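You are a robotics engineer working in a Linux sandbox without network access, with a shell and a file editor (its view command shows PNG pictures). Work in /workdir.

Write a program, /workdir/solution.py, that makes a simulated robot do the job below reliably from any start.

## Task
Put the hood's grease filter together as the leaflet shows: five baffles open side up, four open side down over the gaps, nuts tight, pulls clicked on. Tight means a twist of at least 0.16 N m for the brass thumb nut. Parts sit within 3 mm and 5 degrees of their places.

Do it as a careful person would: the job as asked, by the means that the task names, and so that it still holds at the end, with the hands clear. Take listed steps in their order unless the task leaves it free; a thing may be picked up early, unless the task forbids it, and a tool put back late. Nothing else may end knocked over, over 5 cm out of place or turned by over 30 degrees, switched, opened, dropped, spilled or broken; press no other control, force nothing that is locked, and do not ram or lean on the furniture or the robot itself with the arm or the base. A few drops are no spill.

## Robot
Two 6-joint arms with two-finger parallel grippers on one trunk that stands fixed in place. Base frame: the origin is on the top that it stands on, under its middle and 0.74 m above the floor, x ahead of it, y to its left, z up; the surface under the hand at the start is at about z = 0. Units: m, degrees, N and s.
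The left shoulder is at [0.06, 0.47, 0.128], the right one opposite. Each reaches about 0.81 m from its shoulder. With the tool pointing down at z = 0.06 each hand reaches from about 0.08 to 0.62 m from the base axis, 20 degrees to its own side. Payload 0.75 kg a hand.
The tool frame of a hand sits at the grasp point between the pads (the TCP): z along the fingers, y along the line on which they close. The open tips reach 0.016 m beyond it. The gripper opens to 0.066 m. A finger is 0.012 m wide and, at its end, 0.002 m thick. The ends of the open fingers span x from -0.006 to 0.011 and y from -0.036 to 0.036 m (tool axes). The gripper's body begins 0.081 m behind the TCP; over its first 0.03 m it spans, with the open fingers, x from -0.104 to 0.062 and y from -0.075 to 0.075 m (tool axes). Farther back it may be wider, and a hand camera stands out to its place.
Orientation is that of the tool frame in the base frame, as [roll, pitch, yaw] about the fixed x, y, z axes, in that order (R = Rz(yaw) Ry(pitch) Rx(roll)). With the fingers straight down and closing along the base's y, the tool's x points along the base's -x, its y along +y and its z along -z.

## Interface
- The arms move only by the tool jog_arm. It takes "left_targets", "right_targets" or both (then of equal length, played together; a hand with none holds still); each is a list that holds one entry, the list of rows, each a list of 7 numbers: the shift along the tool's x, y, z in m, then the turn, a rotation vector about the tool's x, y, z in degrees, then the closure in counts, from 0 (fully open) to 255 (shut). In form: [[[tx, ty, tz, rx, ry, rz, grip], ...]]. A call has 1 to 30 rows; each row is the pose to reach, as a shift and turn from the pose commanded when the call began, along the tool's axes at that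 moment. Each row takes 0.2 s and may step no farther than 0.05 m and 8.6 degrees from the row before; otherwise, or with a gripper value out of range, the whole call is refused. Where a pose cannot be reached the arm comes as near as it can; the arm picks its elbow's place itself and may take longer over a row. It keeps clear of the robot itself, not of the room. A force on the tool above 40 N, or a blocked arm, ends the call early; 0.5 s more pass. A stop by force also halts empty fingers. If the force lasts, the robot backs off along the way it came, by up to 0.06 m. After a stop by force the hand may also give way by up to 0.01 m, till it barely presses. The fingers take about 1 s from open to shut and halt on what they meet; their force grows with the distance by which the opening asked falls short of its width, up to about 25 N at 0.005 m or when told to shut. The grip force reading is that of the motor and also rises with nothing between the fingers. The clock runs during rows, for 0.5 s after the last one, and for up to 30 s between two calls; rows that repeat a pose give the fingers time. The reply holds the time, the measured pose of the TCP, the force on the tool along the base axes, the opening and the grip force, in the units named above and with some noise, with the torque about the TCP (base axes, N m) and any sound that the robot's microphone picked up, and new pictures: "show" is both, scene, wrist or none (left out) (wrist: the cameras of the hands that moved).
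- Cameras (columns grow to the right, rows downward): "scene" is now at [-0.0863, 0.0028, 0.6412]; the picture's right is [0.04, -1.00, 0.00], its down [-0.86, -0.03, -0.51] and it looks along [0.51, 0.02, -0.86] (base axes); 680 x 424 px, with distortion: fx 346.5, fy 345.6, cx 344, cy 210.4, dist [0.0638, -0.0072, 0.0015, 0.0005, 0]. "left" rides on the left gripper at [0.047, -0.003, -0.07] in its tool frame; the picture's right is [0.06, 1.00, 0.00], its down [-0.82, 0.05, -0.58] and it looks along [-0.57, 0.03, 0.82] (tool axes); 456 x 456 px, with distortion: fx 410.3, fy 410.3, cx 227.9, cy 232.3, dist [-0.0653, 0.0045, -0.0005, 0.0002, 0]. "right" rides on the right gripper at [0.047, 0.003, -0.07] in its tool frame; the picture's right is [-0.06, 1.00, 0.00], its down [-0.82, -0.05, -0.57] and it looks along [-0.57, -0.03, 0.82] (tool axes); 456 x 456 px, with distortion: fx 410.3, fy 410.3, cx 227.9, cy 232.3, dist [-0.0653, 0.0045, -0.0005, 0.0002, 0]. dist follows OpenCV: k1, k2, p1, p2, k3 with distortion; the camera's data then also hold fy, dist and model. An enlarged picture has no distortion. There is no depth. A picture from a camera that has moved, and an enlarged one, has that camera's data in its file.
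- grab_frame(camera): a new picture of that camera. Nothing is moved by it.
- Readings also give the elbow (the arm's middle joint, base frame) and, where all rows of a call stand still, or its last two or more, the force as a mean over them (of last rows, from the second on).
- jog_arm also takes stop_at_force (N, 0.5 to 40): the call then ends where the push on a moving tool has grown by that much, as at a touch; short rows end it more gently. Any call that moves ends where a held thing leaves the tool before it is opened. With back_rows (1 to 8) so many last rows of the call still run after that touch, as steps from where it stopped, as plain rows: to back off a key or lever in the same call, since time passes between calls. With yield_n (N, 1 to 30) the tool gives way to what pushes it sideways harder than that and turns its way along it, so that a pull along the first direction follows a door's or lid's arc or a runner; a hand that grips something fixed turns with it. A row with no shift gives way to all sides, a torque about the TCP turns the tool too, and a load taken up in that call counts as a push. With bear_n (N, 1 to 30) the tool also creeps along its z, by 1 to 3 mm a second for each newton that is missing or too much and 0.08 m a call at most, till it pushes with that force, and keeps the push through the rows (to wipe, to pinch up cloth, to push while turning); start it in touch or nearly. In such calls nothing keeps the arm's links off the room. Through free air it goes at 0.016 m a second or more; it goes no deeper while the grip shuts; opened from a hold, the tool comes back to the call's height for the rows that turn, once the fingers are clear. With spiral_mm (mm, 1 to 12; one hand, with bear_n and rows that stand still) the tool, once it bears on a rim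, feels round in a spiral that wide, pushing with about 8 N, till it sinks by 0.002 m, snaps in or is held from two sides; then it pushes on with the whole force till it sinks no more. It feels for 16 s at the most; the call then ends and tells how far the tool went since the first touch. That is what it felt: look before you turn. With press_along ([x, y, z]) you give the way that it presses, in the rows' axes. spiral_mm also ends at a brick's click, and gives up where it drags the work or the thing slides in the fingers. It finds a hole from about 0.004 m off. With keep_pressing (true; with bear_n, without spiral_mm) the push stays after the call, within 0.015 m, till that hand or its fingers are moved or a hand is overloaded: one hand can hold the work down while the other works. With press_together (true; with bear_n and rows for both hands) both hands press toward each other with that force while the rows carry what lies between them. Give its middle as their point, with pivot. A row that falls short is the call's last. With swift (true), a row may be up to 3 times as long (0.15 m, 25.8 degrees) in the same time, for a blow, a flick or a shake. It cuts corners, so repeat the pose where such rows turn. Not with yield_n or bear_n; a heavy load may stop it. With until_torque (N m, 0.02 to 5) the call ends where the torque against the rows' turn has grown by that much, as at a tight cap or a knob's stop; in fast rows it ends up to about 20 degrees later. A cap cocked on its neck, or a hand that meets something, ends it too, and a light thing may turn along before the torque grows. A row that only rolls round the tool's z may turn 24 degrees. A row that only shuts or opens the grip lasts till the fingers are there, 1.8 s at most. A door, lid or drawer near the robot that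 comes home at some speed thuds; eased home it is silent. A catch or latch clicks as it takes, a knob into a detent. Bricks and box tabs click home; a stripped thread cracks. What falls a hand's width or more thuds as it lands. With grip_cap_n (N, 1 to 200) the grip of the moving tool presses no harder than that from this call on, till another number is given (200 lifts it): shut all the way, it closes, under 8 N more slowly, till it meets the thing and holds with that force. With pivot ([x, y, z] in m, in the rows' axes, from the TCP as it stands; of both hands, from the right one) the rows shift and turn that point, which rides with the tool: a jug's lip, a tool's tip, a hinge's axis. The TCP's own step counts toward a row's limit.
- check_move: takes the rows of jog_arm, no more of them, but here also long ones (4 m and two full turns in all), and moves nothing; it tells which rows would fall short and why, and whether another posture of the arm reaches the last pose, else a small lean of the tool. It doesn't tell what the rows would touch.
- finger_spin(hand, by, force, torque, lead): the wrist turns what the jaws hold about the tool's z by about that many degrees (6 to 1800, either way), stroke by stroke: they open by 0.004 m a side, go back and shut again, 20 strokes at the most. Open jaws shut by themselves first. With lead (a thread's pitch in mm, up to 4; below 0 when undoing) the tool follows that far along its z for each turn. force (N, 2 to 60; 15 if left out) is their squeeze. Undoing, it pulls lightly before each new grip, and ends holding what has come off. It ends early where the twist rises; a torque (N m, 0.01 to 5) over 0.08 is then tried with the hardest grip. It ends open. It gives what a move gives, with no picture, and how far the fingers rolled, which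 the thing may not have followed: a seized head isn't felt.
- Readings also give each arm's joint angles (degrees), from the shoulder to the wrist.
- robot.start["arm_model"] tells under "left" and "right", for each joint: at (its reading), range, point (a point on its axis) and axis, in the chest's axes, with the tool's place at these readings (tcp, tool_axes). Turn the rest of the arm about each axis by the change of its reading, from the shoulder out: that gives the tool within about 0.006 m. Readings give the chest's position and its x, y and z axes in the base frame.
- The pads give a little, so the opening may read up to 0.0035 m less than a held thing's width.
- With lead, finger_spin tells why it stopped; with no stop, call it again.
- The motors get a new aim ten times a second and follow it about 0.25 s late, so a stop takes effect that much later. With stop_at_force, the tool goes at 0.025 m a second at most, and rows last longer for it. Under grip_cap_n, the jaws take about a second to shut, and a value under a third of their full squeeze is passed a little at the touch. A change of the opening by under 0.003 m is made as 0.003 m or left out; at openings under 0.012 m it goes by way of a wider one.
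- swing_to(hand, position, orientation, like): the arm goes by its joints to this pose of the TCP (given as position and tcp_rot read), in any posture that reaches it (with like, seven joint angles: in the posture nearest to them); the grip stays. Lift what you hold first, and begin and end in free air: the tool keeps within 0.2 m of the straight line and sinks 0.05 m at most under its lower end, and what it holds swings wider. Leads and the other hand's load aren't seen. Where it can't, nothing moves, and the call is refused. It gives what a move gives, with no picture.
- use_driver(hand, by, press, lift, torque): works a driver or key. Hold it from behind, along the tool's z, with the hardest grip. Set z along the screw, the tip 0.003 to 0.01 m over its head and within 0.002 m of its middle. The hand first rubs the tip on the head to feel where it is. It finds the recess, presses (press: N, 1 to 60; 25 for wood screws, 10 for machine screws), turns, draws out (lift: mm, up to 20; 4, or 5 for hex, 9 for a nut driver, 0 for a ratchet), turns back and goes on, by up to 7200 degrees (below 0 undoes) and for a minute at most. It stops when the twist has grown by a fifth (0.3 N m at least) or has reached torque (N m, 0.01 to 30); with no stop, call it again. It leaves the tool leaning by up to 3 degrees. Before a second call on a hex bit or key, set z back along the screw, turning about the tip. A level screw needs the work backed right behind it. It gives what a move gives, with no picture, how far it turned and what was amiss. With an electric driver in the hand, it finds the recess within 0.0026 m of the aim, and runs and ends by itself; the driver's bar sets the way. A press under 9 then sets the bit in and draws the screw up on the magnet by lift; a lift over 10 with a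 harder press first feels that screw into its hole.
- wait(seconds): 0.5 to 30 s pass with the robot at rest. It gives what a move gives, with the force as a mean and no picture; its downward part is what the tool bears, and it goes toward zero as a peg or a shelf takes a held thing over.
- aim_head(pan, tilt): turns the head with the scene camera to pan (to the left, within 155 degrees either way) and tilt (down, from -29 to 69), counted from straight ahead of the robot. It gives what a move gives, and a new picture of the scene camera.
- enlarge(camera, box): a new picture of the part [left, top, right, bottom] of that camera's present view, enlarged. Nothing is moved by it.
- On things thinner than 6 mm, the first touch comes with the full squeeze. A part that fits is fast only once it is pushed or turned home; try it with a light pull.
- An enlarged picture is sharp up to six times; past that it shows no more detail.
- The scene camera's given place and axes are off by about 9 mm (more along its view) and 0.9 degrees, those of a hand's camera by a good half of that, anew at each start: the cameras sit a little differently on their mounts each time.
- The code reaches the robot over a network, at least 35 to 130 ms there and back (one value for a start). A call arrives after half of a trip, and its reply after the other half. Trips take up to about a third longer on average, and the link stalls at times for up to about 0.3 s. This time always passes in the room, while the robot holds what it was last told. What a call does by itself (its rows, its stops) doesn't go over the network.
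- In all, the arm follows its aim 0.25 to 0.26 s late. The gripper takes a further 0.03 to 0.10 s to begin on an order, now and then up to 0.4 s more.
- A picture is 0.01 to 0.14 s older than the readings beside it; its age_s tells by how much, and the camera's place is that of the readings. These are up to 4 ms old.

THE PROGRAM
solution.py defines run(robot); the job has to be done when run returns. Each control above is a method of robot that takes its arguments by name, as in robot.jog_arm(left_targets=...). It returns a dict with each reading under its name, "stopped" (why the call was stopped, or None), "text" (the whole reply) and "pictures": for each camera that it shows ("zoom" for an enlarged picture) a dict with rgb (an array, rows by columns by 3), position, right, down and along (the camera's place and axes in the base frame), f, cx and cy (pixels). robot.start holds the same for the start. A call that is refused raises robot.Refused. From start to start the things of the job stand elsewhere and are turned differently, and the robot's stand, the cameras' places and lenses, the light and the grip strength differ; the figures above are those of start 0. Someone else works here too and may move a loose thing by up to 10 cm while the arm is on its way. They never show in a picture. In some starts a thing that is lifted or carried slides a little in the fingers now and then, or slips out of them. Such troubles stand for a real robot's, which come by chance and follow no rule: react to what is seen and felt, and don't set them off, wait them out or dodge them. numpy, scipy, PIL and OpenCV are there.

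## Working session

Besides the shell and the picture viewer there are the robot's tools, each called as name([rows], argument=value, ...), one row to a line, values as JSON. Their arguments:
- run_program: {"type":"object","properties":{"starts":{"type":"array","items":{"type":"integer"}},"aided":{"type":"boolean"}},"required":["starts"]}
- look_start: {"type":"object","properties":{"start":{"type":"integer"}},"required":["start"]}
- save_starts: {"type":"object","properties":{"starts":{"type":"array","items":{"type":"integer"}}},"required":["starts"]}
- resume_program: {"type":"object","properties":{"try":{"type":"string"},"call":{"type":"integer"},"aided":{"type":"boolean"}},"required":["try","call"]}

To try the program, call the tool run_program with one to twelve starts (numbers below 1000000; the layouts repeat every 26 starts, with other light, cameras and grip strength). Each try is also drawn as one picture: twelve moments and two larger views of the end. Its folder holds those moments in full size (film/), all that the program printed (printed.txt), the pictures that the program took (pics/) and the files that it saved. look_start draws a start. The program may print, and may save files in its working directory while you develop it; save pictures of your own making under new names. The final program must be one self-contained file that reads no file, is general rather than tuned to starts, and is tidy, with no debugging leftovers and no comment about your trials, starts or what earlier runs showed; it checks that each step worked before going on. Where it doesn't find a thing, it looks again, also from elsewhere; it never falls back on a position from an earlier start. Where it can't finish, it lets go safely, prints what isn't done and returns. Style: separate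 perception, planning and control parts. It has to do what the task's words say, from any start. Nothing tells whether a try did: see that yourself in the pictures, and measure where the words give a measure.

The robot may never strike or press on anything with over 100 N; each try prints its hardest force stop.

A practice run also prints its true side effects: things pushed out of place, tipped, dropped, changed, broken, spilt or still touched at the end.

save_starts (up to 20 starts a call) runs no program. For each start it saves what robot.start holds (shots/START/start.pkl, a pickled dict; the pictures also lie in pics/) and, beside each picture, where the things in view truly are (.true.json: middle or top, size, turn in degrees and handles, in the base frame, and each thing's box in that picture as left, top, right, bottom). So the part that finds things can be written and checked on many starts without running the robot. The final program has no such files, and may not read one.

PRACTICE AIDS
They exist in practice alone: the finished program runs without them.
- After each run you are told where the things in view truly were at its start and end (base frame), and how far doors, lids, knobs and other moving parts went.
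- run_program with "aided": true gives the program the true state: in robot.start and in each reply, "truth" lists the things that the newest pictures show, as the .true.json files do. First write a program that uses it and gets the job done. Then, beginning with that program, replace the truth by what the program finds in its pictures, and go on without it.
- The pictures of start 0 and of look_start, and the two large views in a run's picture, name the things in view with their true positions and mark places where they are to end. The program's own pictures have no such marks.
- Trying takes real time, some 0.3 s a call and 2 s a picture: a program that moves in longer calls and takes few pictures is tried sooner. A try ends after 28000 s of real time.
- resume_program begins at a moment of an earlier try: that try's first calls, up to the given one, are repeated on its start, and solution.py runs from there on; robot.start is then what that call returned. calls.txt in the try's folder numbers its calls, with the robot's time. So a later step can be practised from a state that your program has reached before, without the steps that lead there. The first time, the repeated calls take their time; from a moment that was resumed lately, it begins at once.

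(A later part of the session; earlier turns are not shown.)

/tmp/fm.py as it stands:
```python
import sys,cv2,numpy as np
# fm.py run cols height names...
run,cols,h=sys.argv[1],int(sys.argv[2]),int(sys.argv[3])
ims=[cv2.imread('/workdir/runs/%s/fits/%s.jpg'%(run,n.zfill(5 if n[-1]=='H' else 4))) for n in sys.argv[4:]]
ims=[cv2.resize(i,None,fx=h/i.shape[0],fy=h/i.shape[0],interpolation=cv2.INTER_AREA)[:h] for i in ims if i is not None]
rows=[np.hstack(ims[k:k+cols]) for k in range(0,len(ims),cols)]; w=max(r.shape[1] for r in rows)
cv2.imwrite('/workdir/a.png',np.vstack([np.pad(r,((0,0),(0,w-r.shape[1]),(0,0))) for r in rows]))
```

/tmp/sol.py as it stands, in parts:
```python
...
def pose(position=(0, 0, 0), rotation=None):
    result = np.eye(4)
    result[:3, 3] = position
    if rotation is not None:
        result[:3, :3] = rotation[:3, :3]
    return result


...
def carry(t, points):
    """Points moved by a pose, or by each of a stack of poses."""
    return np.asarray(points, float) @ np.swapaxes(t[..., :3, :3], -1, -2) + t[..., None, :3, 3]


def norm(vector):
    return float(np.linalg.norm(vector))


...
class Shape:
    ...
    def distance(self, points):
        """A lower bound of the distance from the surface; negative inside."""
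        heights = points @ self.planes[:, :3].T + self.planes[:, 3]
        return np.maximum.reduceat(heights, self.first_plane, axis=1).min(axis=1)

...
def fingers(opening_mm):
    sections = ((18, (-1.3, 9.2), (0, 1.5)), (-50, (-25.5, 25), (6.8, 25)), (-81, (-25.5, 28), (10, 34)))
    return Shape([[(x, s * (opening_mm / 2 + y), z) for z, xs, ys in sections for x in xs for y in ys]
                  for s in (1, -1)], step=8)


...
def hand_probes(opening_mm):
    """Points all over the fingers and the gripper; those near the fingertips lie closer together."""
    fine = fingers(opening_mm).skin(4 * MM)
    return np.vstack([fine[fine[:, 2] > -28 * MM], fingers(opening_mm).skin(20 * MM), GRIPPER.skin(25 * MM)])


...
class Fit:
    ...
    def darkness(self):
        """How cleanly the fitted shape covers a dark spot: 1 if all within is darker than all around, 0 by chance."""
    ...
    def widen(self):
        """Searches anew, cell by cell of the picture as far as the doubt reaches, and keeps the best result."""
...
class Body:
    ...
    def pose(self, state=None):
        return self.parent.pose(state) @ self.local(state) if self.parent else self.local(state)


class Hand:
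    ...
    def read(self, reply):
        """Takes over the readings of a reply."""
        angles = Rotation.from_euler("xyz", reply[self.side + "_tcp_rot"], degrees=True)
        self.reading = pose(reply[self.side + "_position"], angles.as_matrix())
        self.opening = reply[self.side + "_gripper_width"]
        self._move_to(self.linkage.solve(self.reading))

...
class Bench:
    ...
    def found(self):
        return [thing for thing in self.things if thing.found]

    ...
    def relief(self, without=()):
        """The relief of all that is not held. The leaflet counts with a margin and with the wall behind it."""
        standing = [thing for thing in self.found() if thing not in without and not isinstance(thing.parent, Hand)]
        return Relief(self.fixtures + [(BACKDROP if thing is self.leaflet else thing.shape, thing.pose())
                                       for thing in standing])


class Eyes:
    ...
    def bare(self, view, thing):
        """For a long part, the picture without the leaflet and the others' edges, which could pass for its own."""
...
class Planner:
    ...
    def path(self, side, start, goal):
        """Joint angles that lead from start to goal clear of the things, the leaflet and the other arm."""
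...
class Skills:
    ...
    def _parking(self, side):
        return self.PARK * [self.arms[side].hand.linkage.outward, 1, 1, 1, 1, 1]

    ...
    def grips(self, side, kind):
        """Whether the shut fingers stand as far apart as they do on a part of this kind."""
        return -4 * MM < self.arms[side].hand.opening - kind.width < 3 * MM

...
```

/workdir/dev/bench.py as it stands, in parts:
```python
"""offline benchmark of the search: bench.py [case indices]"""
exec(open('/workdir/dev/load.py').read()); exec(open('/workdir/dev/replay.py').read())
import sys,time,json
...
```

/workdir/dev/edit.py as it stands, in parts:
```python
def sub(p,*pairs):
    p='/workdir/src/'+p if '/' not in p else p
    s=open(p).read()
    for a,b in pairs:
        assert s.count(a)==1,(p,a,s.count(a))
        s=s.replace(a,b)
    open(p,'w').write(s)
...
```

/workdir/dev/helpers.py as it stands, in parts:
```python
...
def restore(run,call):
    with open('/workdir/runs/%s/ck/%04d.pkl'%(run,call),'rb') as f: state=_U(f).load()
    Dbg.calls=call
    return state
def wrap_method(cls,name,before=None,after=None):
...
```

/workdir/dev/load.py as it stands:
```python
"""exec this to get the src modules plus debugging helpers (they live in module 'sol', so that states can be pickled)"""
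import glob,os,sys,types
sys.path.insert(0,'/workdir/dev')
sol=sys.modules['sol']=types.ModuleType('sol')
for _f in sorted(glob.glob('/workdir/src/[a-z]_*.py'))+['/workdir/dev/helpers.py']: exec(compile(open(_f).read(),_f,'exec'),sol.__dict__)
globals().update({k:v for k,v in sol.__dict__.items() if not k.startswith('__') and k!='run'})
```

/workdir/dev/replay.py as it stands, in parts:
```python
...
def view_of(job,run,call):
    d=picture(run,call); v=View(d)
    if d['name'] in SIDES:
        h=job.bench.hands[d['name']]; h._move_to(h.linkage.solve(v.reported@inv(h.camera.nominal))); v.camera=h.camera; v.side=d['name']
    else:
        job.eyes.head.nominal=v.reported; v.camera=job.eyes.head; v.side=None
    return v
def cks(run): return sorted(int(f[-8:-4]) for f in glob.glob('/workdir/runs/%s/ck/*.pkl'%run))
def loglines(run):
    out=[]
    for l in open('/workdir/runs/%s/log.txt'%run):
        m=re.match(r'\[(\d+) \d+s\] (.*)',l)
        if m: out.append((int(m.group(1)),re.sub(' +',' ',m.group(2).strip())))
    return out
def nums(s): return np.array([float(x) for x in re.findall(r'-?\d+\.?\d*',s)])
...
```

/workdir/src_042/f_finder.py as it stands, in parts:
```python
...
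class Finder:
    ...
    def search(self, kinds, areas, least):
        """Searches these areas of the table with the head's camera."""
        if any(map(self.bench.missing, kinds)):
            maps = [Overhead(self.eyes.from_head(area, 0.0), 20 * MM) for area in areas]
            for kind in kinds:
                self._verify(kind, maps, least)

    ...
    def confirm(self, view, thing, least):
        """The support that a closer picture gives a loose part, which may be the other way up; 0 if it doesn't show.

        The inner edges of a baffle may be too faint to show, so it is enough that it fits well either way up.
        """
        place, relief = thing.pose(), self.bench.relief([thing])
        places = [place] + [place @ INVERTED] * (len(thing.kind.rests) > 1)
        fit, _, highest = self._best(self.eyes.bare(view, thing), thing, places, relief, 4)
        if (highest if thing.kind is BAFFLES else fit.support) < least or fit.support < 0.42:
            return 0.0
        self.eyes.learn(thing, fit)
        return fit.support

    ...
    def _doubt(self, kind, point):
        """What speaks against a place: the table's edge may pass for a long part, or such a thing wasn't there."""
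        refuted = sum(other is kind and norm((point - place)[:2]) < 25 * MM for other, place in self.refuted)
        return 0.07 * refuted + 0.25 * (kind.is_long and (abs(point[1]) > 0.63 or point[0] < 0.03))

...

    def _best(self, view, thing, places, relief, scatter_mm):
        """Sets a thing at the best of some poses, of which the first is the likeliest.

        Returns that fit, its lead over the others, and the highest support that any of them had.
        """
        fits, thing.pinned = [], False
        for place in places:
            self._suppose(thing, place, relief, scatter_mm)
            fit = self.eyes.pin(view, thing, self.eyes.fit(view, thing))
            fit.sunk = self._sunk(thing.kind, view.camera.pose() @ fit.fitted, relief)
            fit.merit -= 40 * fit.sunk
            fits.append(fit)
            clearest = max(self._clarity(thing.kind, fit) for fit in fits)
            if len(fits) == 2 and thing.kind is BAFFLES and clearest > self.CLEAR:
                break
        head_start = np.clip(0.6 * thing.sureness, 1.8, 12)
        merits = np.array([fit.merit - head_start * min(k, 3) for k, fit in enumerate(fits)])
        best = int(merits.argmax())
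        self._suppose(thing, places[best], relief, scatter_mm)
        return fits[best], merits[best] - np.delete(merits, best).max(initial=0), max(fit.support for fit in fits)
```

```bash
cd /workdir/dev; export OMP_NUM_THREADS=1 OPENBLAS_NUM_THREADS=1; cat > /tmp/p2.py <<'EOF'
exec(open('/workdir/dev/load.py').read())
for kind in PULLS,NUTS:
  probes = hand_probes(round((kind.width + WIDE_PLAY) / MM))
  for a in (82.5,90,97.5,105,112.5,120,135,150,180,-82.5,-90,-97.5,-105,-112.5,-120,-135):
    held=kind.grips[list(ALL_ROUND).index(a if a<180 else -180)]; out=[]
    for b in (-30,-15,0,15,30):
        g=kind.grips[list(ALL_ROUND).index(b)]; r=[]
        for spin in kind.symmetries[[6,18]]:
            points = carry(inv(held) @ spin @ g, probes)
            r.append((min(fingers(round(kind.width / MM)).distance(points).min()*1000,GRIPPER.distance(points).min()*1000-10),fingers(round(kind.width / MM)).distance(points).min()*1000,GRIPPER.distance(points).min()*1000))
        out.append('%d: %s'%(b,' '.join('%.1f/%.0f'%x[1:] for x in r)))
    print(kind.name,a,' | '.join(out))
EOF
python3 /tmp/p2.py; grep -A45 "PICK pull play 14 \[  0. 135.\]" ../runs/042_start268/log.txt | cut -c1-170 | head -90
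```

```text
pull 82.5 -30: -4.9/17 -4.9/17 | -15: -0.6/17 -0.6/17 | 0: 1.5/12 1.5/12 | 15: -2.8/12 -2.8/12 | 30: -4.3/11 -4.3/11
pull 90 -30: -2.1/23 -2.1/23 | -15: 0.7/20 0.7/20 | 0: 2.7/20 2.7/20 | 15: -1.2/20 -1.2/20 | 30: -4.4/20 -4.4/20
pull 97.5 -30: -1.1/28 -1.1/28 | -15: 2.2/30 2.2/30 | 0: 3.3/31 3.3/31 | 15: -0.1/30 -0.1/30 | 30: -2.2/30 -2.2/30
pull 105 -30: 0.1/37 0.1/37 | -15: 3.0/39 3.0/39 | 0: 4.6/42 4.6/42 | 15: 1.9/39 1.9/39 | 30: -1.5/38 -1.5/38
pull 112.5 -30: 1.5/45 1.5/45 | -15: 3.6/46 3.6/46 | 0: 4.7/47 4.7/47 | 15: 2.9/44 2.9/44 | 30: 0.8/43 0.8/43
pull 120 -30: 2.3/47 2.3/47 | -15: 5.2/47 5.2/47 | 0: 5.5/48 5.5/48 | 15: 3.5/47 3.5/47 | 30: 2.2/44 2.2/47
pull 135 -30: 4.5/48 4.5/48 | -15: 5.7/49 5.7/49 | 0: 5.9/50 5.9/50 | 15: 4.8/49 4.8/49 | 30: 5.0/48 5.0/48
pull 150 -30: 5.8/51 5.8/51 | -15: 7.1/52 7.1/52 | 0: 7.4/53 7.4/53 | 15: 7.1/52 7.1/52 | 30: 5.9/51 5.9/51
pull 180 -30: 9.2/60 9.2/60 | -15: 8.7/61 8.7/61 | 0: 8.2/62 8.2/62 | 15: 8.6/61 8.6/61 | 30: 9.2/60 9.2/60
pull -82.5 -30: -5.1/5 -5.1/5 | -15: -2.2/4 -2.2/5 | 0: -0.0/3 -0.0/4 | 15: -5.0/5 -5.0/4 | 30: -4.6/5 -4.6/5
pull -90 -30: -4.8/17 -4.8/17 | -15: -0.8/17 -0.8/17 | 0: 1.4/17 1.4/17 | 15: -2.9/17 -2.9/17 | 30: -4.4/17 -4.4/17
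pull -97.5 -30: -2.2/30 -2.2/29 | -15: 0.5/28 0.5/28 | 0: 2.5/30 2.5/30 | 15: -1.4/29 -1.4/29 | 30: -4.5/30 -4.5/30
pull -105 -30: -1.3/44 -1.3/42 | -15: 2.0/41 2.0/41 | 0: 3.1/43 3.1/43 | 15: -0.4/40 -0.4/40 | 30: -2.4/43 -2.4/38
pull -112.5 -30: -0.0/46 -0.0/46 | -15: 2.7/47 2.7/47 | 0: 4.4/47 4.4/47 | 15: 1.6/47 1.6/47 | 30: -1.8/46 -1.8/46
pull -120 -30: 1.4/47 1.4/47 | -15: 3.4/47 3.4/47 | 0: 4.5/48 4.5/48 | 15: 2.7/47 2.7/47 | 30: 0.4/47 0.4/47
pull -135 -30: 4.3/48 4.3/48 | -15: 4.8/49 4.8/49 | 0: 5.2/50 5.2/50 | 15: 4.5/49 4.5/49 | 30: 2.8/48 2.8/48
thumb nut 82.5 -30: -4.1/18 -4.1/18 | -15: 0.7/18 0.7/18 | 0: 2.4/13 2.4/13 | 15: -1.9/14 -1.9/14 | 30: -4.9/13 -4.9/13
thumb nut 90 -30: -1.7/24 -1.7/24 | -15: 1.4/22 1.4/22 | 0: 3.0/22 3.0/22 | 15: -0.4/22 -0.4/22 | 30: -4.0/22 -4.0/22
thumb nut 97.5 -30: -0.6/30 -0.6/30 | -15: 2.9/32 2.9/32 | 0: 4.3/33 4.3/33 | 15: 1.0/32 1.0/32 | 30: -2.3/32 -2.3/32
thumb nut 105 -30: 1.6/39 1.6/39 | -15: 3.5/41 3.5/41 | 0: 4.8/44 4.8/44 | 15: 2.9/41 2.9/41 | 30: 0.3/40 0.3/40
thumb nut 112.5 -30: 2.0/47 2.0/47 | -15: 5.1/48 5.1/48 | 0: 5.9/50 5.9/50 | 15: 3.5/46 3.5/46 | 30: 1.6/45 1.6/45
thumb nut 120 -30: 4.0/49 4.0/49 | -15: 4.9/50 4.9/50 | 0: 5.8/50 5.8/50 | 15: 4.7/50 4.7/50 | 30: 3.0/45 3.0/49
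thumb nut 135 -30: 5.4/51 5.4/51 | -15: 6.5/52 6.5/52 | 0: 7.4/53 7.4/53 | 15: 5.7/52 5.7/52 | 30: 4.8/51 4.8/51
thumb nut 150 -30: 7.0/54 7.0/54 | -15: 7.8/55 7.8/55 | 0: 8.1/56 8.1/56 | 15: 7.5/55 7.5/55 | 30: 7.1/54 7.1/54
thumb nut 180 -30: 10.6/64 10.6/64 | -15: 9.8/65 9.8/65 | 0: 10.0/66 10.0/66 | 15: 9.7/65 9.7/65 | 30: 10.9/64 10.9/64
thumb nut -82.5 -30: -5.1/7 -5.1/7 | -15: -1.6/6 -1.6/7 | 0: 1.2/5 1.2/6 | 15: -4.0/7 -4.0/6 | 30: -4.9/7 -4.9/7
thumb nut -90 -30: -4.0/19 -4.0/19 | -15: 0.5/19 0.5/19 | 0: 2.2/19 2.2/19 | 15: -2.0/19 -2.0/19 | 30: -4.6/19 -4.6/19
thumb nut -97.5 -30: -1.8/32 -1.8/31 | -15: 1.2/31 1.2/31 | 0: 2.8/32 2.8/32 | 15: -0.4/31 -0.4/31 | 30: -3.9/32 -3.9/32
thumb nut -105 -30: -0.6/46 -0.6/45 | -15: 2.7/43 2.7/43 | 0: 4.3/46 4.3/46 | 15: 0.9/43 0.9/43 | 30: -2.4/45 -2.4/41
thumb nut -112.5 -30: 1.6/48 1.6/48 | -15: 3.3/49 3.3/49 | 0: 4.6/50 4.6/50 | 15: 2.7/49 2.7/49 | 30: 0.2/48 0.2/48
thumb nut -120 -30: 1.9/49 1.9/49 | -15: 4.9/50 4.9/50 | 0: 5.7/50 5.7/50 | 15: 3.4/50 3.4/50 | 30: 1.4/49 1.4/49
thumb nut -135 -30: 4.2/51 4.2/51 | -15: 5.4/52 5.4/52 | 0: 6.1/53 6.1/53 | 15: 4.6/52 4.6/52 | 30: 4.3/51 4.3/51
[820 1228s] PICK pull play 14 [  0. 135.] right (397 -349 23.1 yaw 105.0 tilt 1.7) grip [ 5.4  0.  15.4  0.   7.5 -0. ] 1.0s
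[822 1231s]   try pull (397 -349 23.1 yaw 105.0 tilt 1.7)
[822 1231s]     ok w pull 0.94 ext 41 u 0.6 [-0.   1.  -0.4  0.  -0.3  0. ] of 0.94/23 0.55/12 (#0)
[823 1233s]   slid r 68 [-0.7 -0.7  0.1 -0.  -0.1 -0. ] [ 0. -1.  3.]
[824 1233s]     ok w pull 0.83 ext 49 u 0.9 [ 0.2  0.3  0.3 -0.3  0.3  0. ] of 0.83/21 0.85/23 (#0)
[824 1233s]   dq r [-0.16 -0.21  0.3  -0.14 -0.32 -0.04] bias [ 0.07  0.16 -0.06 -0.17 -0.48  0.  ]
[825 1235s]   slid r 38 [-0.   0.  -0.6 -0.2  0.1  0.1] [ 1. -1.  2.]
[826 1236s]   open r 0 -> 22.4 [-0.  1.  4.] [-0.  -0.1 -1.1 -0.2 -0.   0.1]
[827 1237s]   slid r 104 [-0.8  0.6 -1.4 -0.1  0.4 -0.3] [ 1. -0. -2.]
[828 1237s]     ok w frame 0.99 ext 3 u 1.1 [ 0.5  1.   1.4  0.2 -0.1 -0. ] of 0.99/1 (#0)
[828 1237s]     ok w pull 0.92 ext 35 u 1.7 [ 0.9 -0.1  1.2 -0.   0.9 -0. ] of 0.92/17 (#0)
[828 1237s] CK real 2818 cpu 190 open [1]
[828 1237s] MOVE set down right (182 72 14.0 yaw -15.0 tilt 0.0) held [ 4.4  0.1 13.7  0.   6.8  0. ] 0.8s
[830 1243s]     ok w frame 0.89 ext 35 u 0.6 [-0.4  0.3 -0.4  0.   0.1  0.1] of 0.89/18 (#0)
[830 1243s]     ok w pull 0.92 ext 36 u 0.9 [-0.1 -0.   0.2 -0.1  0.5 -0. ] of 0.92/19 (#0)
[831 1244s]   slid r 39 [-0.7 -1.  -0.3 -0.1  0.2  0.2] [1. 1. 2.]
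[832 1244s]     ok w frame 0.93 ext 28 u 0.7 [ 0.2  0.2  0.3  0.1 -0.  -0. ] of 0.93/15 (#0)
[832 1244s]     ok w pull 0.88 ext 36 u 0.9 [-0.  -0.   0.1 -0.1  0.2 -0. ] of 0.88/18 (#0)
[833 1244s]     ok H frame 0.94 ext 29 u 0.8 [-0.2  0.2  0.  -0.   0.   0.1] of 0.94/16 (#0)
[833 1244s]     ok H pull 0.58 ext 8 u 0.4 [-0.1  0.   0.1 -0.1  0.2 -0. ] of 0.58/1 0.99/1 0.82/2 (#0)
[833 1244s]   dq r [-0.1   0.02  0.01  0.23  0.15 -0.26] bias [-0.02  0.03  0.12 -0.25 -0.68 -0.02]
[834 1247s]   slid r 28 [-1.1 -0.7  1.6 -0.1  0.1  0.2] [ 0.  2. 10.]
[835 1248s]   open r 32 -> 32.5 [-0.  2.  1.] [-0.5 -0.7 -0.1 -0.1 -0.1  0.2]
[836 1249s]   slid r 100 [-1.8 -1.2 -5.1 -0.7  0.1 -0.1] [-1. -3. -2.]
[836 1249s] CK real 2840 cpu 191 open [1]
[836 1249s] PICK pull play 14 [  0. 135.] left (182 72 14.0 yaw 0.0 tilt 0.0) grip [ 5.4  0.  15.4  0.   7.5  0. ] 0.9s
[841 1262s]   try pull (182 72 14.0 yaw 0.0 tilt 0.0)
[841 1262s]     ok w pull 0.69 ext 80 u 1.4 [ 2.   0.8 -0.8  0.5  0.7 -0. ] of 0.87/21 0.69/24 (#1)
[842 1264s]   slid l 118 [-0.5 -0.1 -0.4 -0.   0.1  0. ] [-2.  0. -1.]
[842 1264s] CK real 2857 cpu 193 open [1]
[842 1264s] PICK pull play 14 [  0. 135.] right (184 72 14.3 yaw -0.0 tilt 179.1) grip [ -1.   -0.   -6.7   0.  165.    0. ] 0.9s
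[847 1278s]   try pull (184 72 14.3 yaw -0.0 tilt 179.1)
[847 1278s]     ok w pull 0.93 ext 64 u 1.4 [-1.   0.4 -0.4 -0.2 -1.3  0. ] of 0.61/22 0.93/34 (#1)
[848 1280s]   slid r 112 [-2.7 -0.5  3.4  0.  -0.1  0.4] [2. 5. 1.]
[848 1280s] CK real 2876 cpu 194 open [1]
[848 1280s] PICK pull play 14 [  0. 135.] left (183 72 14.2 yaw 15.0 tilt 1.9) grip [ 5.4  0.  15.4  0.   7.5 -0. ] 2.2s
[853 1294s]   try pull (183 72 14.2 yaw 15.0 tilt 1.9)
[853 1294s]     ok w pull 0.73 ext 80 u 1.2 [ 1.3  0.6 -0.8  0.2  0.6  0. ] of 0.92/24 0.73/27 (#1)
[854 1295s]   slid l 118 [-0.   0.6 -0.5 -0.   0.3 -0. ] [-0.  0. -0.]
[854 1295s] CK real 2901 cpu 195 open [1]
[854 1295s] PICK pull play 14 [  0. 135.] right (184 72 14.4 yaw -0.0 tilt 177.5) grip [ -1.    0.   -6.7  -0.  165.    0. ] 0.8s
[859 1310s]   try pull (184 72 14.4 yaw -0.0 tilt 177.5)
[859 1310s]     ok w pull 0.91 ext 61 u 0.7 [-0.9 -0.1 -0.6 -0.3 -0.2  0. ] of 0.58/19 0.91/32 (#1)
[860 1311s]   slid r 112 [-3.1 -1.4  2.6 -0.2 -0.1  0.3] [-3. -7. -2.]
[860 1311s] CK real 2921 cpu 196 open [1]
[860 1311s] PICK pull play 14 [  0. 135.] left (183 72 14.3 yaw 15.0 tilt 2.7) grip [ 5.4  0.  15.4  0.   7.5 -0. ] 0.8s
[865 1325s]   try pull (183 72 14.3 yaw 15.0 tilt 2.7)
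[865 1325s]     ok w pull 0.74 ext 79 u 1.1 [ 1.2  0.2 -0.7 -0.4  0.5 -0. ] of 0.91/23 0.74/28 (#1)
[866 1327s]   slid l 119 [ 0.6 -0.4  0.1 -0.2  0.1 -0. ] [-0. -1. -0.]
[866 1327s] CK real 2945 cpu 198 open [1]
[866 1327s] PICK pull play 14 [  0. 135.] right (184 72 14.5 yaw -180.0 tilt 176.8) grip [  -5.4   -0.    -5.4    0.  -172.5    0. ] 0.8s
[871 1340s]   try pull (184 72 14.5 yaw -180.0 tilt 176.8)
[871 1340s]     ok w pull 0.77 ext 77 u 1.9 [ 1.6 -0.9 -2.  -0.3  0.1  0. ] of 0.77/28 0.99/25 (#0)
[872 1342s]   slid r 51 [-0.3 -0.4  0.6 -0.2  0.1  0.2] [1. 0. 3.]
[873 1342s]     ok w pull 0.67 ext 80 u 3.2 [-0.9 -0.3 -4.1 -0.5 -1.5  0.1] of 0.52/7 0.67/16 (#1)
[873 1342s]   dq r [-0.04  0.07 -0.22  0.08  0.39 -0.17] bias [-0.09  0.04  0.13 -0.12 -0.59 -0.18]
[874 1343s]   slid r 24 [-1.4  0.5  1.  -0.1 -0.1  0.2] [-0.  0.  2.]
[875 1344s]   open r 0 -> 22.3 [0. 0. 6.] [-1.1  0.3  0.1 -0.3 -0.3  0.2]
[876 1346s]   slid r 103 [-1.9 -0.5 -1.8 -0.2 -0.1 -0.1] [-2. -7. -2.]
[877 1346s]     ok w frame 0.79 ext 48 u 1.3 [-0.5 -1.  -1.1 -0.2  0.1 -0. ] of 0.79/19 0.81/21 (#0)
[877 1346s]     NO w pull 0.71 ext 54 u 3.2 [  1.1  -0.1  -0.5  -0.3 -27.6  -0.1] of 0.48/5 0.71/11 0.62/6 (#1)
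[877 1346s] CK real 2974 cpu 199 open [1]
[877 1346s] MOVE pass right (346 5 169.1 yaw 177.0 tilt 84.2) held [  -4.1   -0.    -6.5    0.  -172.6    0. ] then [ 4.  0. 16.  0. -0.  0.] 0.7s
[880 1353s]     NO w frame 0.00 ext 0 u 0.0 [0. 0. 0. 0. 0. 0.] of 0.00/-0 (#0)
[880 1353s]     ok w pull 0.53 ext 68 u 1.1 [ 0.4  0.3  0.1  0.3 -0.5  0. ] of 0.53/9 0.62/5 0.58/13 (#0)
[881 1353s]     ok H frame 0.78 ext 215 u 1.2 [ 0.1 -0.3 -0.   0.  -0.   0.1] of 0.78/85 0.78/86 (#0)
[881 1353s]     NO H pull 0.41 ext 41 u 1.1 [-2.2  0.1  4.2  0.   0.6 -0. ] of 0.29/-19 0.40/-6 0.41/0 (#2)
[882 1358s]   dq l [ 0.22 -0.09  0.03  0.06  0.39 -0.05] bias [-0.03  0.02 -0.21  0.1  -0.02 -0.14]
[883 1358s]     ok w pull 0.60 ext 31 u 0.6 [ 0.1 -0.8  0.8 -0.  -0.1 -0. ] of 0.60/7 0.60/5 (#0)
[884 1360s]   slid l 176 [ 0.4 -0.4 -0.6 -0.2  0.   0.3] [-2.  2.  2.]
[885 1360s]     NO w pull 0.68 ext 26 u 2.0 [ 0.5  1.1 -8.4  0.   0.2  0.1] of 0.46/2 0.68/5 (#1)
[885 1360s] SETBACK the pull doesn't show to the other hand
[886 1362s]   slid l 186 [ 0.4 -1.  -1.  -0.1  0.1 -0.1] [ 4. -4. -2.]
[887 1363s]   slid r 172 [-2.9  0.4  2.2  0.6 -0.1  0.4] [-0. -0. -1.]
[887 1363s] CK real 3006 cpu 201 open [1]
[887 1363s] MOVE pass right (346 5 169.1 yaw 177.0 tilt 84.2) held [   0.2   -4.1   -7.2  123.3 -123.3    8.7] then [ 4.  0. 16.  0. -0.  0.] 0.6s
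[890 1369s]     NO w frame 0.00 ext 0 u 0.0 [0. 0. 0. 0. 0. 0.] of 0.00/-0 (#0)
[890 1369s]     ok w pull 0.60 ext 69 u 1.7 [-0.4  1.3  0.9  0.4  0.6  0. ] of 0.60/13 0.61/14 0.58/11 (#0)
[891 1369s]     ok H frame 0.77 ext 227 u 0.7 [ 0.1 -0.1 -0.   0.  -0.   0. ] of 0.77/89 0.77/87 (#0)
[891 1369s]     NO H pull 0.48 ext 40 u 2.2 [ 0.  -1.   2.3 -0.1 -6.3 -0. ] of 0.40/-6 0.48/0 0.39/-2 (#1)
[892 1374s]   dq l [ 0.03 -0.22  0.12  0.08 -0.05 -0.5 ] bias [ 0.1  -0.03 -0.19  0.13  0.21 -0.17]
[893 1374s]     ok w pull 0.55 ext 32 u 0.4 [ 0.  -0.6  0.4  0.1 -0.1  0. ] of 0.55/5 0.65/6 (#0)
[894 1376s]   slid l 177 [ 0.  -0.1 -0.2 -0.3  0.1  0. ] [-3.  4.  1.]
[895 1376s]     ok w pull 0.53 ext 31 u 1.2 [ 0.2  0.9 -0.6  0.  -0.1  0.1] of 0.53/4 0.74/6 (#0)
[895 1376s]   dq l [ 0.08  0.09  0.08 -0.31  0.24  0.35] bias [ 0.12 -0.17 -0.12  0.18  0.18 -0.47]
[896 1378s]   slid l 170 [-0.3 -1.2 -0.7 -0.3 -0.1 -0. ] [-3.  3.  1.]
[897 1379s]   open l 0 -> 22.4 [-3.  5.  0.] [ 0.2 -1.3 -1.4  0.3 -0.1 -0. ]
[898 1380s]   open r 42 -> 42.3 [-2. -1.  1.] [-2.6  0.8  2.3  0.5  0.1  0.5]
[899 1382s]   slid r 162 [-1.6  2.1  0.5  0.8  0.3  0.8] [ 5.  3. -4.]
[902 1387s]     ok w frame 0.77 ext 192 u 0.7 [ 0.2 -0.   0.1 -0.  -0.1 -0.1] of 0.77/75 0.78/77 (#0)
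```

```bash
cd /workdir; for f in runs/039*/log.txt runs/04[02]*/log.txt; do grep -A2 "PICK pull" $f | grep " w pull" | awk -v f=${f:5:12} '{print f, $0}' ; done | sed 's/\[[ 0-9.-]*\] of/of/' | cut -c1-100 > /tmp/pp.txt; for f in runs/039*/log.txt runs/04[02]*/log.txt; do grep -A1 "PICK pull" $f | grep "try pull" | awk '{print $NF}'; done > /tmp/pt.txt; paste /tmp/pt.txt /tmp/pp.txt | awk '{$3="";$4=""; print}' | column -c 200; python3 /tmp/fm.py 042_start268 4 340 841 847 871 873 877 880 883 919
```

```text
bash: column: command not found
```

View /workdir/a.png

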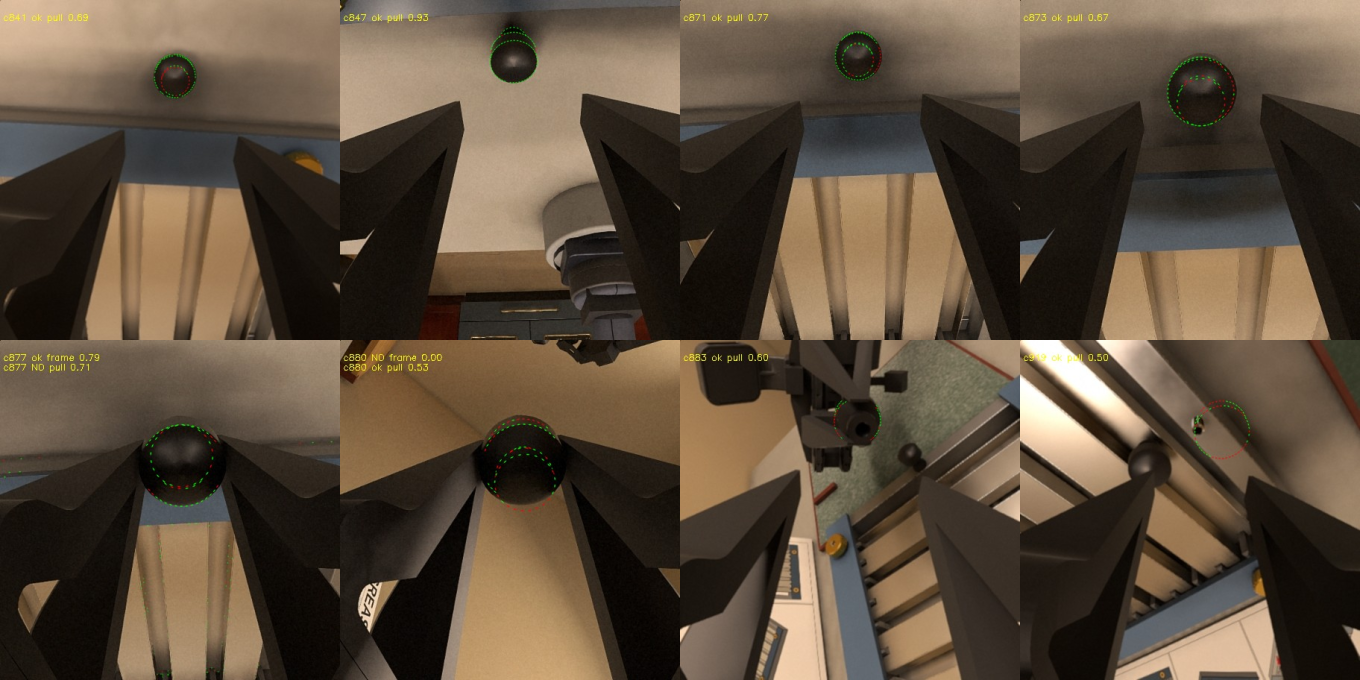

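```bash
cd /workdir; paste /tmp/pt.txt /tmp/pp.txt | awk '{printf "%s %s %s ext %s:", $1,substr($2,10),$5,$10; for(i=14;i<=NF;i++) printf " %s",$i; print ""}' | paste - - | cut -c1-150; sed -n '/^class Shape/,$p' src/a_geometry.py
```

```text
1.4) 184 ok ext 48: 0.84/22 0.50/8 (#0)	1.6) 184 ok ext 44: 0.96/25 0.39/1 (#0)
0.0) 184 ok ext 80: 0.92/24 0.75/28 (#1)	179.4) 184 ok ext 35: 0.41/1 1.00/21 (#1)
0.7) 184 ok ext 58: 1.00/20 0.79/23 (#1)	179.0) 184 ok ext 35: 0.48/6 1.00/21 (#1)
1.1) 184 ok ext 48: 0.90/23 0.68/23 (#0)	1.5) 190 ok ext 49: 0.88/24 0.53/11 (#0)
1.5) 190 ok ext 45: 0.95/25 0.51/9 (#0)	0.0) 190 ok ext 44: 1.00/26 0.63/17 (#0)
1.5) 193 ok ext 49: 0.81/21 0.59/16 (#0)	1.5) 193 ok ext 46: 1.00/27 0.72/24 (#0)
0.0) 193 ok ext 44: 0.99/26 0.65/19 (#0)	1.7) 196 ok ext 49: 0.84/21 0.55/12 (#0)
1.8) 196 ok ext 44: 0.92/23 0.48/7 (#0)	0.0) 196 ok ext 45: 1.00/27 0.62/17 (#0)
2.3) 202 ok ext 49: 0.81/20 0.52/10 (#0)	2.1) 202 ok ext 54: 0.86/25 0.51/11 (#0)
0.0) 202 ok ext 78: 0.92/23 0.75/27 (#1)	179.3) 202 ok ext 67: 0.44/5 0.86/31 (#1)
1.7) 202 ok ext 47: 0.86/21 0.58/16 (#0)	1.6) 207 ok ext 48: 0.87/23 0.59/16 (#0)
1.5) 207 ok ext 79: 0.99/24 0.77/28 (#1)	177.9) 207 ok ext 59: 0.49/9 0.85/26 (#1)
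2.3) 207 ok ext 45: 0.99/25 0.74/27 (#0)	0.0) 207 ok ext 45: 1.00/27 0.65/19 (#0)
1.7) 209 ok ext 46: 0.84/21 0.50/8 (#0)	1.6) 209 ok ext 47: 0.84/21 0.59/16 (#0)
1.4) 212 ok ext 47: 0.85/22 0.39/1 (#0)	1.8) 212 ok ext 62: 0.87/29 0.44/6 (#0)
1.1) 212 ok ext 34: 1.00/19 0.72/18 (#0)	1.0) 217 ok ext 49: 0.89/23 0.68/21 (#0)
1.9) 217 ok ext 49: 0.88/24 0.49/8 (#0)	1.4) 218 ok ext 49: 0.81/21 0.52/10 (#0)
96.6) 218 NO ext 110: 0.49/11 0.47/1 (#0)	95.7) 218 ok ext 109: 0.63/24 0.45/-0 (#0)
95.8) 218 ok ext 119: 0.76/44 0.59/-1 (#0)	1.5) 220 ok ext 48: 0.87/23 0.68/23 (#0)
179.4) 220 ok ext 80: 0.83/36 0.63/11 (#0)	1.4) 221 ok ext 48: 0.94/27 0.43/4 (#0)
1.6) 221 ok ext 43: 0.96/25 0.50/9 (#0)	0.7) 225 ok ext 48: 0.89/24 0.52/11 (#0)
1.4) 225 ok ext 43: 0.91/22 0.42/3 (#0)	0.0) 225 ok ext 81: 0.90/22 0.74/28 (#1)
179.5) 225 ok ext 44: 0.53/11 1.00/27 (#1)	0.6) 225 ok ext 45: 0.99/26 0.72/27 (#0)
2.1) 227 ok ext 49: 0.78/19 0.54/12 (#0)	1.8) 227 ok ext 44: 0.96/25 0.43/3 (#0)
0.0) 227 ok ext 43: 1.00/25 0.55/12 (#0)	1.8) 229 ok ext 49: 0.77/19 0.32/-6 (#0)
179.2) 229 ok ext 59: 0.63/14 0.45/2 (#0)	1.5) 232 ok ext 48: 0.85/22 0.64/20 (#0)
1.5) 232 ok ext 52: 0.88/25 0.66/23 (#0)	1.6) 261 ok ext 48: 0.85/22 0.57/15 (#0)
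1.5) 261 ok ext 47: 0.85/22 0.61/18 (#0)	1.7) 262 ok ext 48: 0.84/22 0.57/15 (#0)
1.6) 262 ok ext 43: 0.97/25 0.49/8 (#0)	0.0) 262 ok ext 45: 0.99/26 0.59/14 (#0)
1.4) 263 ok ext 47: 0.89/23 0.57/14 (#0)	1.5) 263 ok ext 44: 0.88/22 0.40/1 (#0)
0.0) 263 ok ext 46: 1.00/27 0.47/5 (#0)	1.7) 265 ok ext 48: 0.91/25 0.53/11 (#0)
1.6) 265 ok ext 47: 0.85/22 0.47/6 (#0)	0.0) 265 ok ext 48: 1.00/28 0.59/14 (#0)
1.5) 266 ok ext 49: 0.87/24 0.60/18 (#0)	1.8) 266 ok ext 48: 0.93/26 0.61/18 (#0)
0.0) 266 ok ext 39: 1.00/23 0.47/5 (#0)	1.6) 267 ok ext 46: 0.88/22 0.63/20 (#0)
1.6) 267 ok ext 42: 0.96/24 0.55/12 (#0)	0.0) 267 ok ext 45: 1.00/27 0.60/16 (#0)
1.6) 268 ok ext 49: 0.87/23 0.64/20 (#0)	1.7) 268 ok ext 41: 0.94/23 0.55/12 (#0)
0.0) 268 ok ext 80: 0.87/21 0.69/24 (#1)	179.1) 268 ok ext 64: 0.61/22 0.93/34 (#1)
1.9) 268 ok ext 80: 0.92/24 0.73/27 (#1)	177.5) 268 ok ext 61: 0.58/19 0.91/32 (#1)
2.7) 268 ok ext 79: 0.91/23 0.74/28 (#1)	176.8) 268 ok ext 77: 0.77/28 0.99/25 (#0)
10.2) 268 ok ext 43: 0.99/25 0.64/17 (#0)	1.2) 269 ok ext 48: 0.88/23 0.59/15 (#0)
1.7) 269 ok ext 47: 0.86/22 0.60/17 (#0)	1.8) 270 ok ext 48: 0.83/22 0.53/11 (#0)
96.1) 270 ok ext 114: 0.62/27 0.64/19 (#0)	1.5) 271 ok ext 49: 0.83/22 0.52/11 (#0)
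1.7) 271 ok ext 42: 1.00/25 0.66/18 (#0)	0.0) 271 ok ext 45: 1.00/26 0.56/13 (#0)
1.5) 272 ok ext 47: 0.84/21 0.60/18 (#0)	179.4) 272 ok ext 81: 0.82/35 0.63/12 (#0)
class Shape:
    """A union of convex solids (given by their corners, in mm), with points sampled along its edges."""

    def __init__(self, solids, holes=(), step=2.0):
        hulls = [ConvexHull(np.asarray(corners) * MM) for corners in solids]
        faces = [np.unique(hull.equations.round(7), axis=0) for hull in hulls]
        self.step = step * MM
        self.solids = [(planes, hull.points[hull.vertices]) for planes, hull in zip(faces, hulls)]
        self.corners = np.vstack([corners for _, corners in self.solids])
        self.triangles = np.vstack([hull.points[hull.simplices] for hull in hulls])
        self.planes = np.vstack(faces)
        self.first_plane = np.cumsum([0] + [len(f) for f in faces[:-1]])
        edges = [edge for hull in hulls for edge in self._hull_edges(hull, self.step)]
        edges += [self._hole_edge(*hole) for hole in holes]
        points, tangents, side_a, side_b, kind = (np.concatenate(column) for column in zip(*edges))
        edge = np.concatenate([np.full(len(e[0]), i) for i, e in enumerate(edges)])
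        keep = (kind == self.RIM) | self._on_outline(points, tangents, kind)
        self.points, self.tangents, self.kind, self.edge = points[keep], tangents[keep], kind[keep], edge[keep]
        self.side_a, self.side_b = side_a[keep], side_b[keep]

    CREASE, ROUND, RIM = 0, 1, 2

    def _hull_edges(self, hull, step):
        for i, (triangle, neighbours) in enumerate(zip(hull.simplices, hull.neighbors)):
            for k, j in enumerate(neighbours):
                a, b = hull.equations[i, :3], hull.equations[j, :3]
                if j < i or a @ b > 0.9999:
                    continue
                start, end = hull.points[np.delete(triangle, k)]
                count = max(1, round(norm(end - start) / step))
                points = start + np.outer((np.arange(count) + 0.5) / count, end - start)
                kind = self.ROUND if a @ b > math.cos(32 * DEG) else self.CREASE
                yield (points, *(np.tile(v, (count, 1)) for v in (unit(end - start), a, b)), np.full(count, kind))

    def _hole_edge(self, x, y, z, radius, facing):
        angles = np.arange(16) * math.pi / 8
        tangents = np.c_[-np.sin(angles), np.cos(angles), np.zeros(16)]
        normals = np.tile(Z * facing, (16, 1))
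        return lathe([(radius, z)], x, y, 16) * MM, tangents, normals, normals, np.full(16, self.RIM)

    def _on_outline(self, points, tangents, kind):
        """False where an edge of one solid is buried in the union or lies in one of its faces."""
        u = np.cross(tangents, unit([0.31, 0.57, 0.76]))
        u /= np.linalg.norm(u, axis=1, keepdims=True)
        v = np.cross(tangents, u)
        angles = np.arange(12) * math.pi / 6 + 0.05
        filled = sum((self.distance(points + 0.1 * MM * (u * math.cos(a) + v * math.sin(a))) < 0).astype(int)
                     for a in angles)
        return np.where(kind == self.ROUND, filled <= 6, (filled != 6) & (filled < 12))

    def joined(self, pieces):
        """The edges and faces of this shape together with those of other (shape, pose) pieces."""
        whole = copy.copy(self)
        for shape, place in pieces:
            rotation, normals = place[:3, :3].T, shape.planes[:, :3] @ place[:3, :3].T
            added = dict(points=carry(place, shape.points), tangents=shape.tangents @ rotation,
                         side_a=shape.side_a @ rotation, side_b=shape.side_b @ rotation,
                         kind=shape.kind, edge=shape.edge + whole.edge.max() + 1,
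                         planes=np.c_[normals, shape.planes[:, 3] - normals @ place[:3, 3]],
                         first_plane=shape.first_plane + len(whole.planes))
            for name, values in added.items():
                setattr(whole, name, np.concatenate([getattr(whole, name), values]))
        return whole

    @functools.cache
    def skin(self, step):
        """The corners, and points all over the surface about a step apart."""
        points = []
        for a, b, c in self.triangles:
            shares = np.linspace(0, 1, math.ceil(2 * max(norm(b - a), norm(c - a), norm(c - b)) / step) + 1)
            u, v = (grid.reshape(-1, 1) for grid in np.meshgrid(shares, shares))
            points.append(a + u * (b - a) + u * v * (c - b))
        points = np.vstack(points)
        return np.vstack([self.corners, points[np.unique(points // step, axis=0, return_index=True)[1]]])

    def distance(self, points):
        """A lower bound of the distance from the surface; negative inside."""
        heights = points @ self.planes[:, :3].T + self.planes[:, 3]
        return np.maximum.reduceat(heights, self.first_plane, axis=1).min(axis=1)

    def hides(self, eye, points, margin=-0.12 * MM):
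        """Whether the shape, grown by the margin, lies between the eye and each point."""
        at_eye = self.planes[:, :3] @ eye + self.planes[:, 3] - margin
        slope = (points - eye) @ self.planes[:, :3].T
        slope[np.abs(slope) < 1e-12] = 1e-12
        crossing = -at_eye / slope
        enter = np.maximum.reduceat(np.where(slope < 0, crossing, 0.0), self.first_plane, axis=1)
        leave = np.minimum.reduceat(np.where(slope > 0, crossing, 1.0), self.first_plane, axis=1)
        return (np.maximum(enter, 0.0) < np.minimum(leave, 1.0)).any(axis=1)

    def facing(self, eye):
        """Indices of the edge points that can show to an eye, before hiding is considered."""
        towards = eye - self.points
        a, b = (towards * self.side_a).sum(axis=1) > 0, (towards * self.side_b).sum(axis=1) > 0
        return np.flatnonzero(np.where(self.kind == self.ROUND, a != b, a | b))
```

```bash
cd /workdir/dev; cat bconf.py; cat bround.py | head -30
```

```text
exec(open('/workdir/dev/bench.py').read().split("if __name__")[0])
rng=np.random.default_rng(0); R=[]
for d in sorted(glob.glob('/workdir/runs/'+sys.argv[1]+'*')):
    run=d.split('/')[-1]; L=loglines(run); K=cks(run)
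    for i,(c,l) in enumerate(L):
        if l.startswith('PICK') and ('baffle' in l or 'bar' in l) and L[i+1][1].startswith('try') and rng.random()<float(sys.argv[2]):
            job=restore(run,max(k for k in K if k<=c)); Dbg.robot=None; call=L[i+1][0]; p=nums(L[i+1][1])[:3]*MM
            side='left' if ' left ' in l else 'right'; job.bench.hands[OTHER[side]].joints=job.skills._parking(OTHER[side])
            v=view_of(job,run,call); t=min([t for t in job.bench.found() if t.kind.is_long],key=lambda t:norm(t.pose()[:3,3]-p)); job.bench.hands[side].opening=t.kind.width+0.014
            if norm(t.pose()[:3,3]-p)>3*MM: continue
            pl=t.pose(); rel=job.bench.relief([t]); b=job.eyes.bare(v,t); out=[]
            for vv,dy in ((v,0),(b,0),(v,25),(b,25),(b,-18)):
                q=pl@shift(0.01*(dy!=0),dy*MM); f,_,_=job.finder._best(vv,t,[q,q@INVERTED][:1+(len(t.kind.rests)>1)],rel,4); e=norm((v.camera.pose()@f.fitted-pl)[:2,3])
                out.append('%.2f/%.2f%s'%(f.support,f.pinned,'*' if dy and e<6*MM else ' '))
            print(run,call,t.kind.name[-6:],*out,'|',L[i+2][1][:30],'%.0f'%(p[2]*1000),flush=True)
"""round parts only, on the recorded surveys: bround.py first step"""
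exec(open('/workdir/dev/bench.py').read().split("if __name__")[0])
cv2.setNumThreads(1)
C=cases(); out=[]
c0=Finder._clash
def clash(self,kind,place,eye,point):
    r=c0(self,kind,place,eye,point); s=max(S,key=lambda f:f.merit).support; S.clear()
    if s>0.58: out.append('%s%s %.2f d%.0f t%.0f'%('X'*int(r),kind.name[-4:].strip(),s,norm(np.cross(self._mark(kind,place)-eye,unit(point-eye)))*1000,math.acos(np.clip(place[2,2],-1,1))/DEG)+('(%.0f %.0f)'%(*place[:2,3]*1000,))*(s<0.8))
    return r
Finder._clash=clash; S=[]; wrap_method(Finder,'_best',after=lambda self,r,*a:S.append(r[0]))
for n,(run,ck,nxt,key) in list(enumerate(C))[int(sys.argv[1])::int(sys.argv[2])]:
    if key!='survey': continue
    job=restore(run,nxt); old=[t.pose() for t in job.bench.things if t.kind.is_round and t.found]
    for s in SIDES: job.bench.hands[s].joints=job.skills._parking(s)
    job.eyes.from_head=Stock(job,run,range(ck,nxt+1)); job.finder.refuted=[]
    for t in job.bench.things:
        if t.kind.is_round: t.found=False
    out.clear(); t0=time.time(); job.finder.search([NUTS,PULLS],Finder.TILES,0.7)
    new=[t.pose() for t in job.bench.things if t.kind.is_round and t.found]
    print(n,run[9:],'%.0fs'%(time.time()-t0),len(old),len(new),'DIFF'*any(min(norm(p[:3,3]-q[:3,3])*1000+20*norm(p[:3,2]-q[:3,2]) for q in new)>6 for p in old),' | '.join(out),flush=True)
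```

```bash
cd /workdir/dev; export OMP_NUM_THREADS=1 OPENBLAS_NUM_THREADS=1; cat > /tmp/x.py <<'EOF'
from edit import *
sub('f_finder.py',
('''        place, relief = thing.pose(), self.bench.relief([thing])
        places = [place] + [place @ INVERTED] * (len(thing.kind.rests) > 1)
        fit, _, highest = self._best(self.eyes.bare(view, thing), thing, places, relief, 4)
''','''        place, relief, view = thing.pose(), self.bench.relief([thing]), self.eyes.bare(view, thing)
        places = [place] + [place @ INVERTED] * (len(thing.kind.rests) > 1)
        fit, _, highest = self._best(view, thing, places, relief, 4)
        if fit.support < 0.75:
            fit, _, highest = self._best(view, thing, places, relief, 4, thorough=True)
'''),
('''    def _best(self, view, thing, places, relief, scatter_mm):''','''    def _best(self, view, thing, places, relief, scatter_mm, thorough=False):'''),
('''            fit = self.eyes.pin(view, thing, self.eyes.fit(view, thing))
            fit.sunk''','''            fit = self.eyes.fit(view, thing)
            if thorough:
                fit.widen()
            fit = self.eyes.pin(view, thing, fit)
            fit.sunk'''),
('''        return 0.07 * refuted + 0.25''','''        return 0.07 * min(refuted, 3) + 0.25'''))
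EOF
PYTHONPATH=. python3 /tmp/x.py
cat > bpick.py <<'EOF'
"""replays the first look of picks: bpick.py RUNPREFIXES key maxsupport half"""
exec(open('/workdir/dev/bench.py').read().split("if __name__")[0])
FS=[]; wrap_method(Eyes,'pin',after=lambda self,r,*a:FS.append(r))
runs=[d.split('/')[-1] for p in sys.argv[1].split(',') for d in sorted(glob.glob('/workdir/runs/'+p+'*')) if os.path.exists(d+'/log.txt')]
for run in runs[int(sys.argv[4])::2]:
    L=loglines(run); K=cks(run)
    for i,(c,l) in enumerate(L[:-2]):
        if l.startswith('PICK') and re.search(sys.argv[2],l) and L[i+1][1].startswith('try'):
            old=L[i+2][1]; sup=nums(old)[0]
            if sup>float(sys.argv[3]): continue
            job=restore(run,max(k for k in K if k<=c)); Dbg.robot=None; call=L[i+1][0]; n=nums(L[i+1][1]); p=n[:3]*MM
            side='left' if ' left ' in l else 'right'; job.bench.hands[OTHER[side]].joints=job.skills._parking(OTHER[side])
            v=view_of(job,run,call); t=min([t for t in job.bench.found() if t.kind.mass],key=lambda t:norm(t.pose()[:3,3]-p)); job.bench.hands[side].opening=t.kind.width+0.014
            if norm(t.pose()[:3,3]-p)>3*MM: continue
            pl=t.pose(); FS.clear(); t0=time.time(); r=job.finder.confirm(v,t,0.5)
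            print(run[9:],call,t.kind.name[-4:],'t%.0f'%n[4],'old',old[:2],'%.2f'%sup,'-> %.2f'%r,mmd(gap(pl,t.pose()))[:3],'FLIP'*(pl[:3,2]@t.pose()[:3,2]<0),'|',*['%.2f/e%.0f/m%.0f%s'%(f.support,f.extent,f.merit,'/d%.2f'%f.darkness()*(t.kind is PULLS)) for f in FS],'%.1fs'%(time.time()-t0),flush=True)
EOF
for h in 0 1; do python3 bpick.py 039,040,042 'baffle|bar|nut' 0.75 $h > /tmp/b$h.txt 2>&1 & done; wait; cat /tmp/b0.txt /tmp/b1.txt | cut -c1-200
```

```text
Traceback (most recent call last):
  File "/workdir/dev/bpick.py", line 16, in <module>
    print(run[9:],call,t.kind.name[-4:],'t%.0f'%n[4],'old',old[:2],'%.2f'%sup,'-> %.2f'%r,mmd(gap(pl,t.pose()))[:3],'FLIP'*(pl[:3,2]@t.pose()[:3,2]<0),'|',*['%.2f/e%.0f/m%.0f%s'%(f.support,f.extent,f.
                                                                                                                    ~~~~~~^^~~~~~~~~~~~~~~~~~~~~~~~~~~
TypeError: can't multiply sequence by non-int of type 'numpy.bool'
Traceback (most recent call last):
  File "/workdir/dev/bpick.py", line 16, in <module>
    print(run[9:],call,t.kind.name[-4:],'t%.0f'%n[4],'old',old[:2],'%.2f'%sup,'-> %.2f'%r,mmd(gap(pl,t.pose()))[:3],'FLIP'*(pl[:3,2]@t.pose()[:3,2]<0),'|',*['%.2f/e%.0f/m%.0f%s'%(f.support,f.extent,f.
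                                                                                                                    ~~~~~~^^~~~~~~~~~~~~~~~~~~~~~~~~~~
TypeError: can't multiply sequence by non-int of type 'numpy.bool'
```

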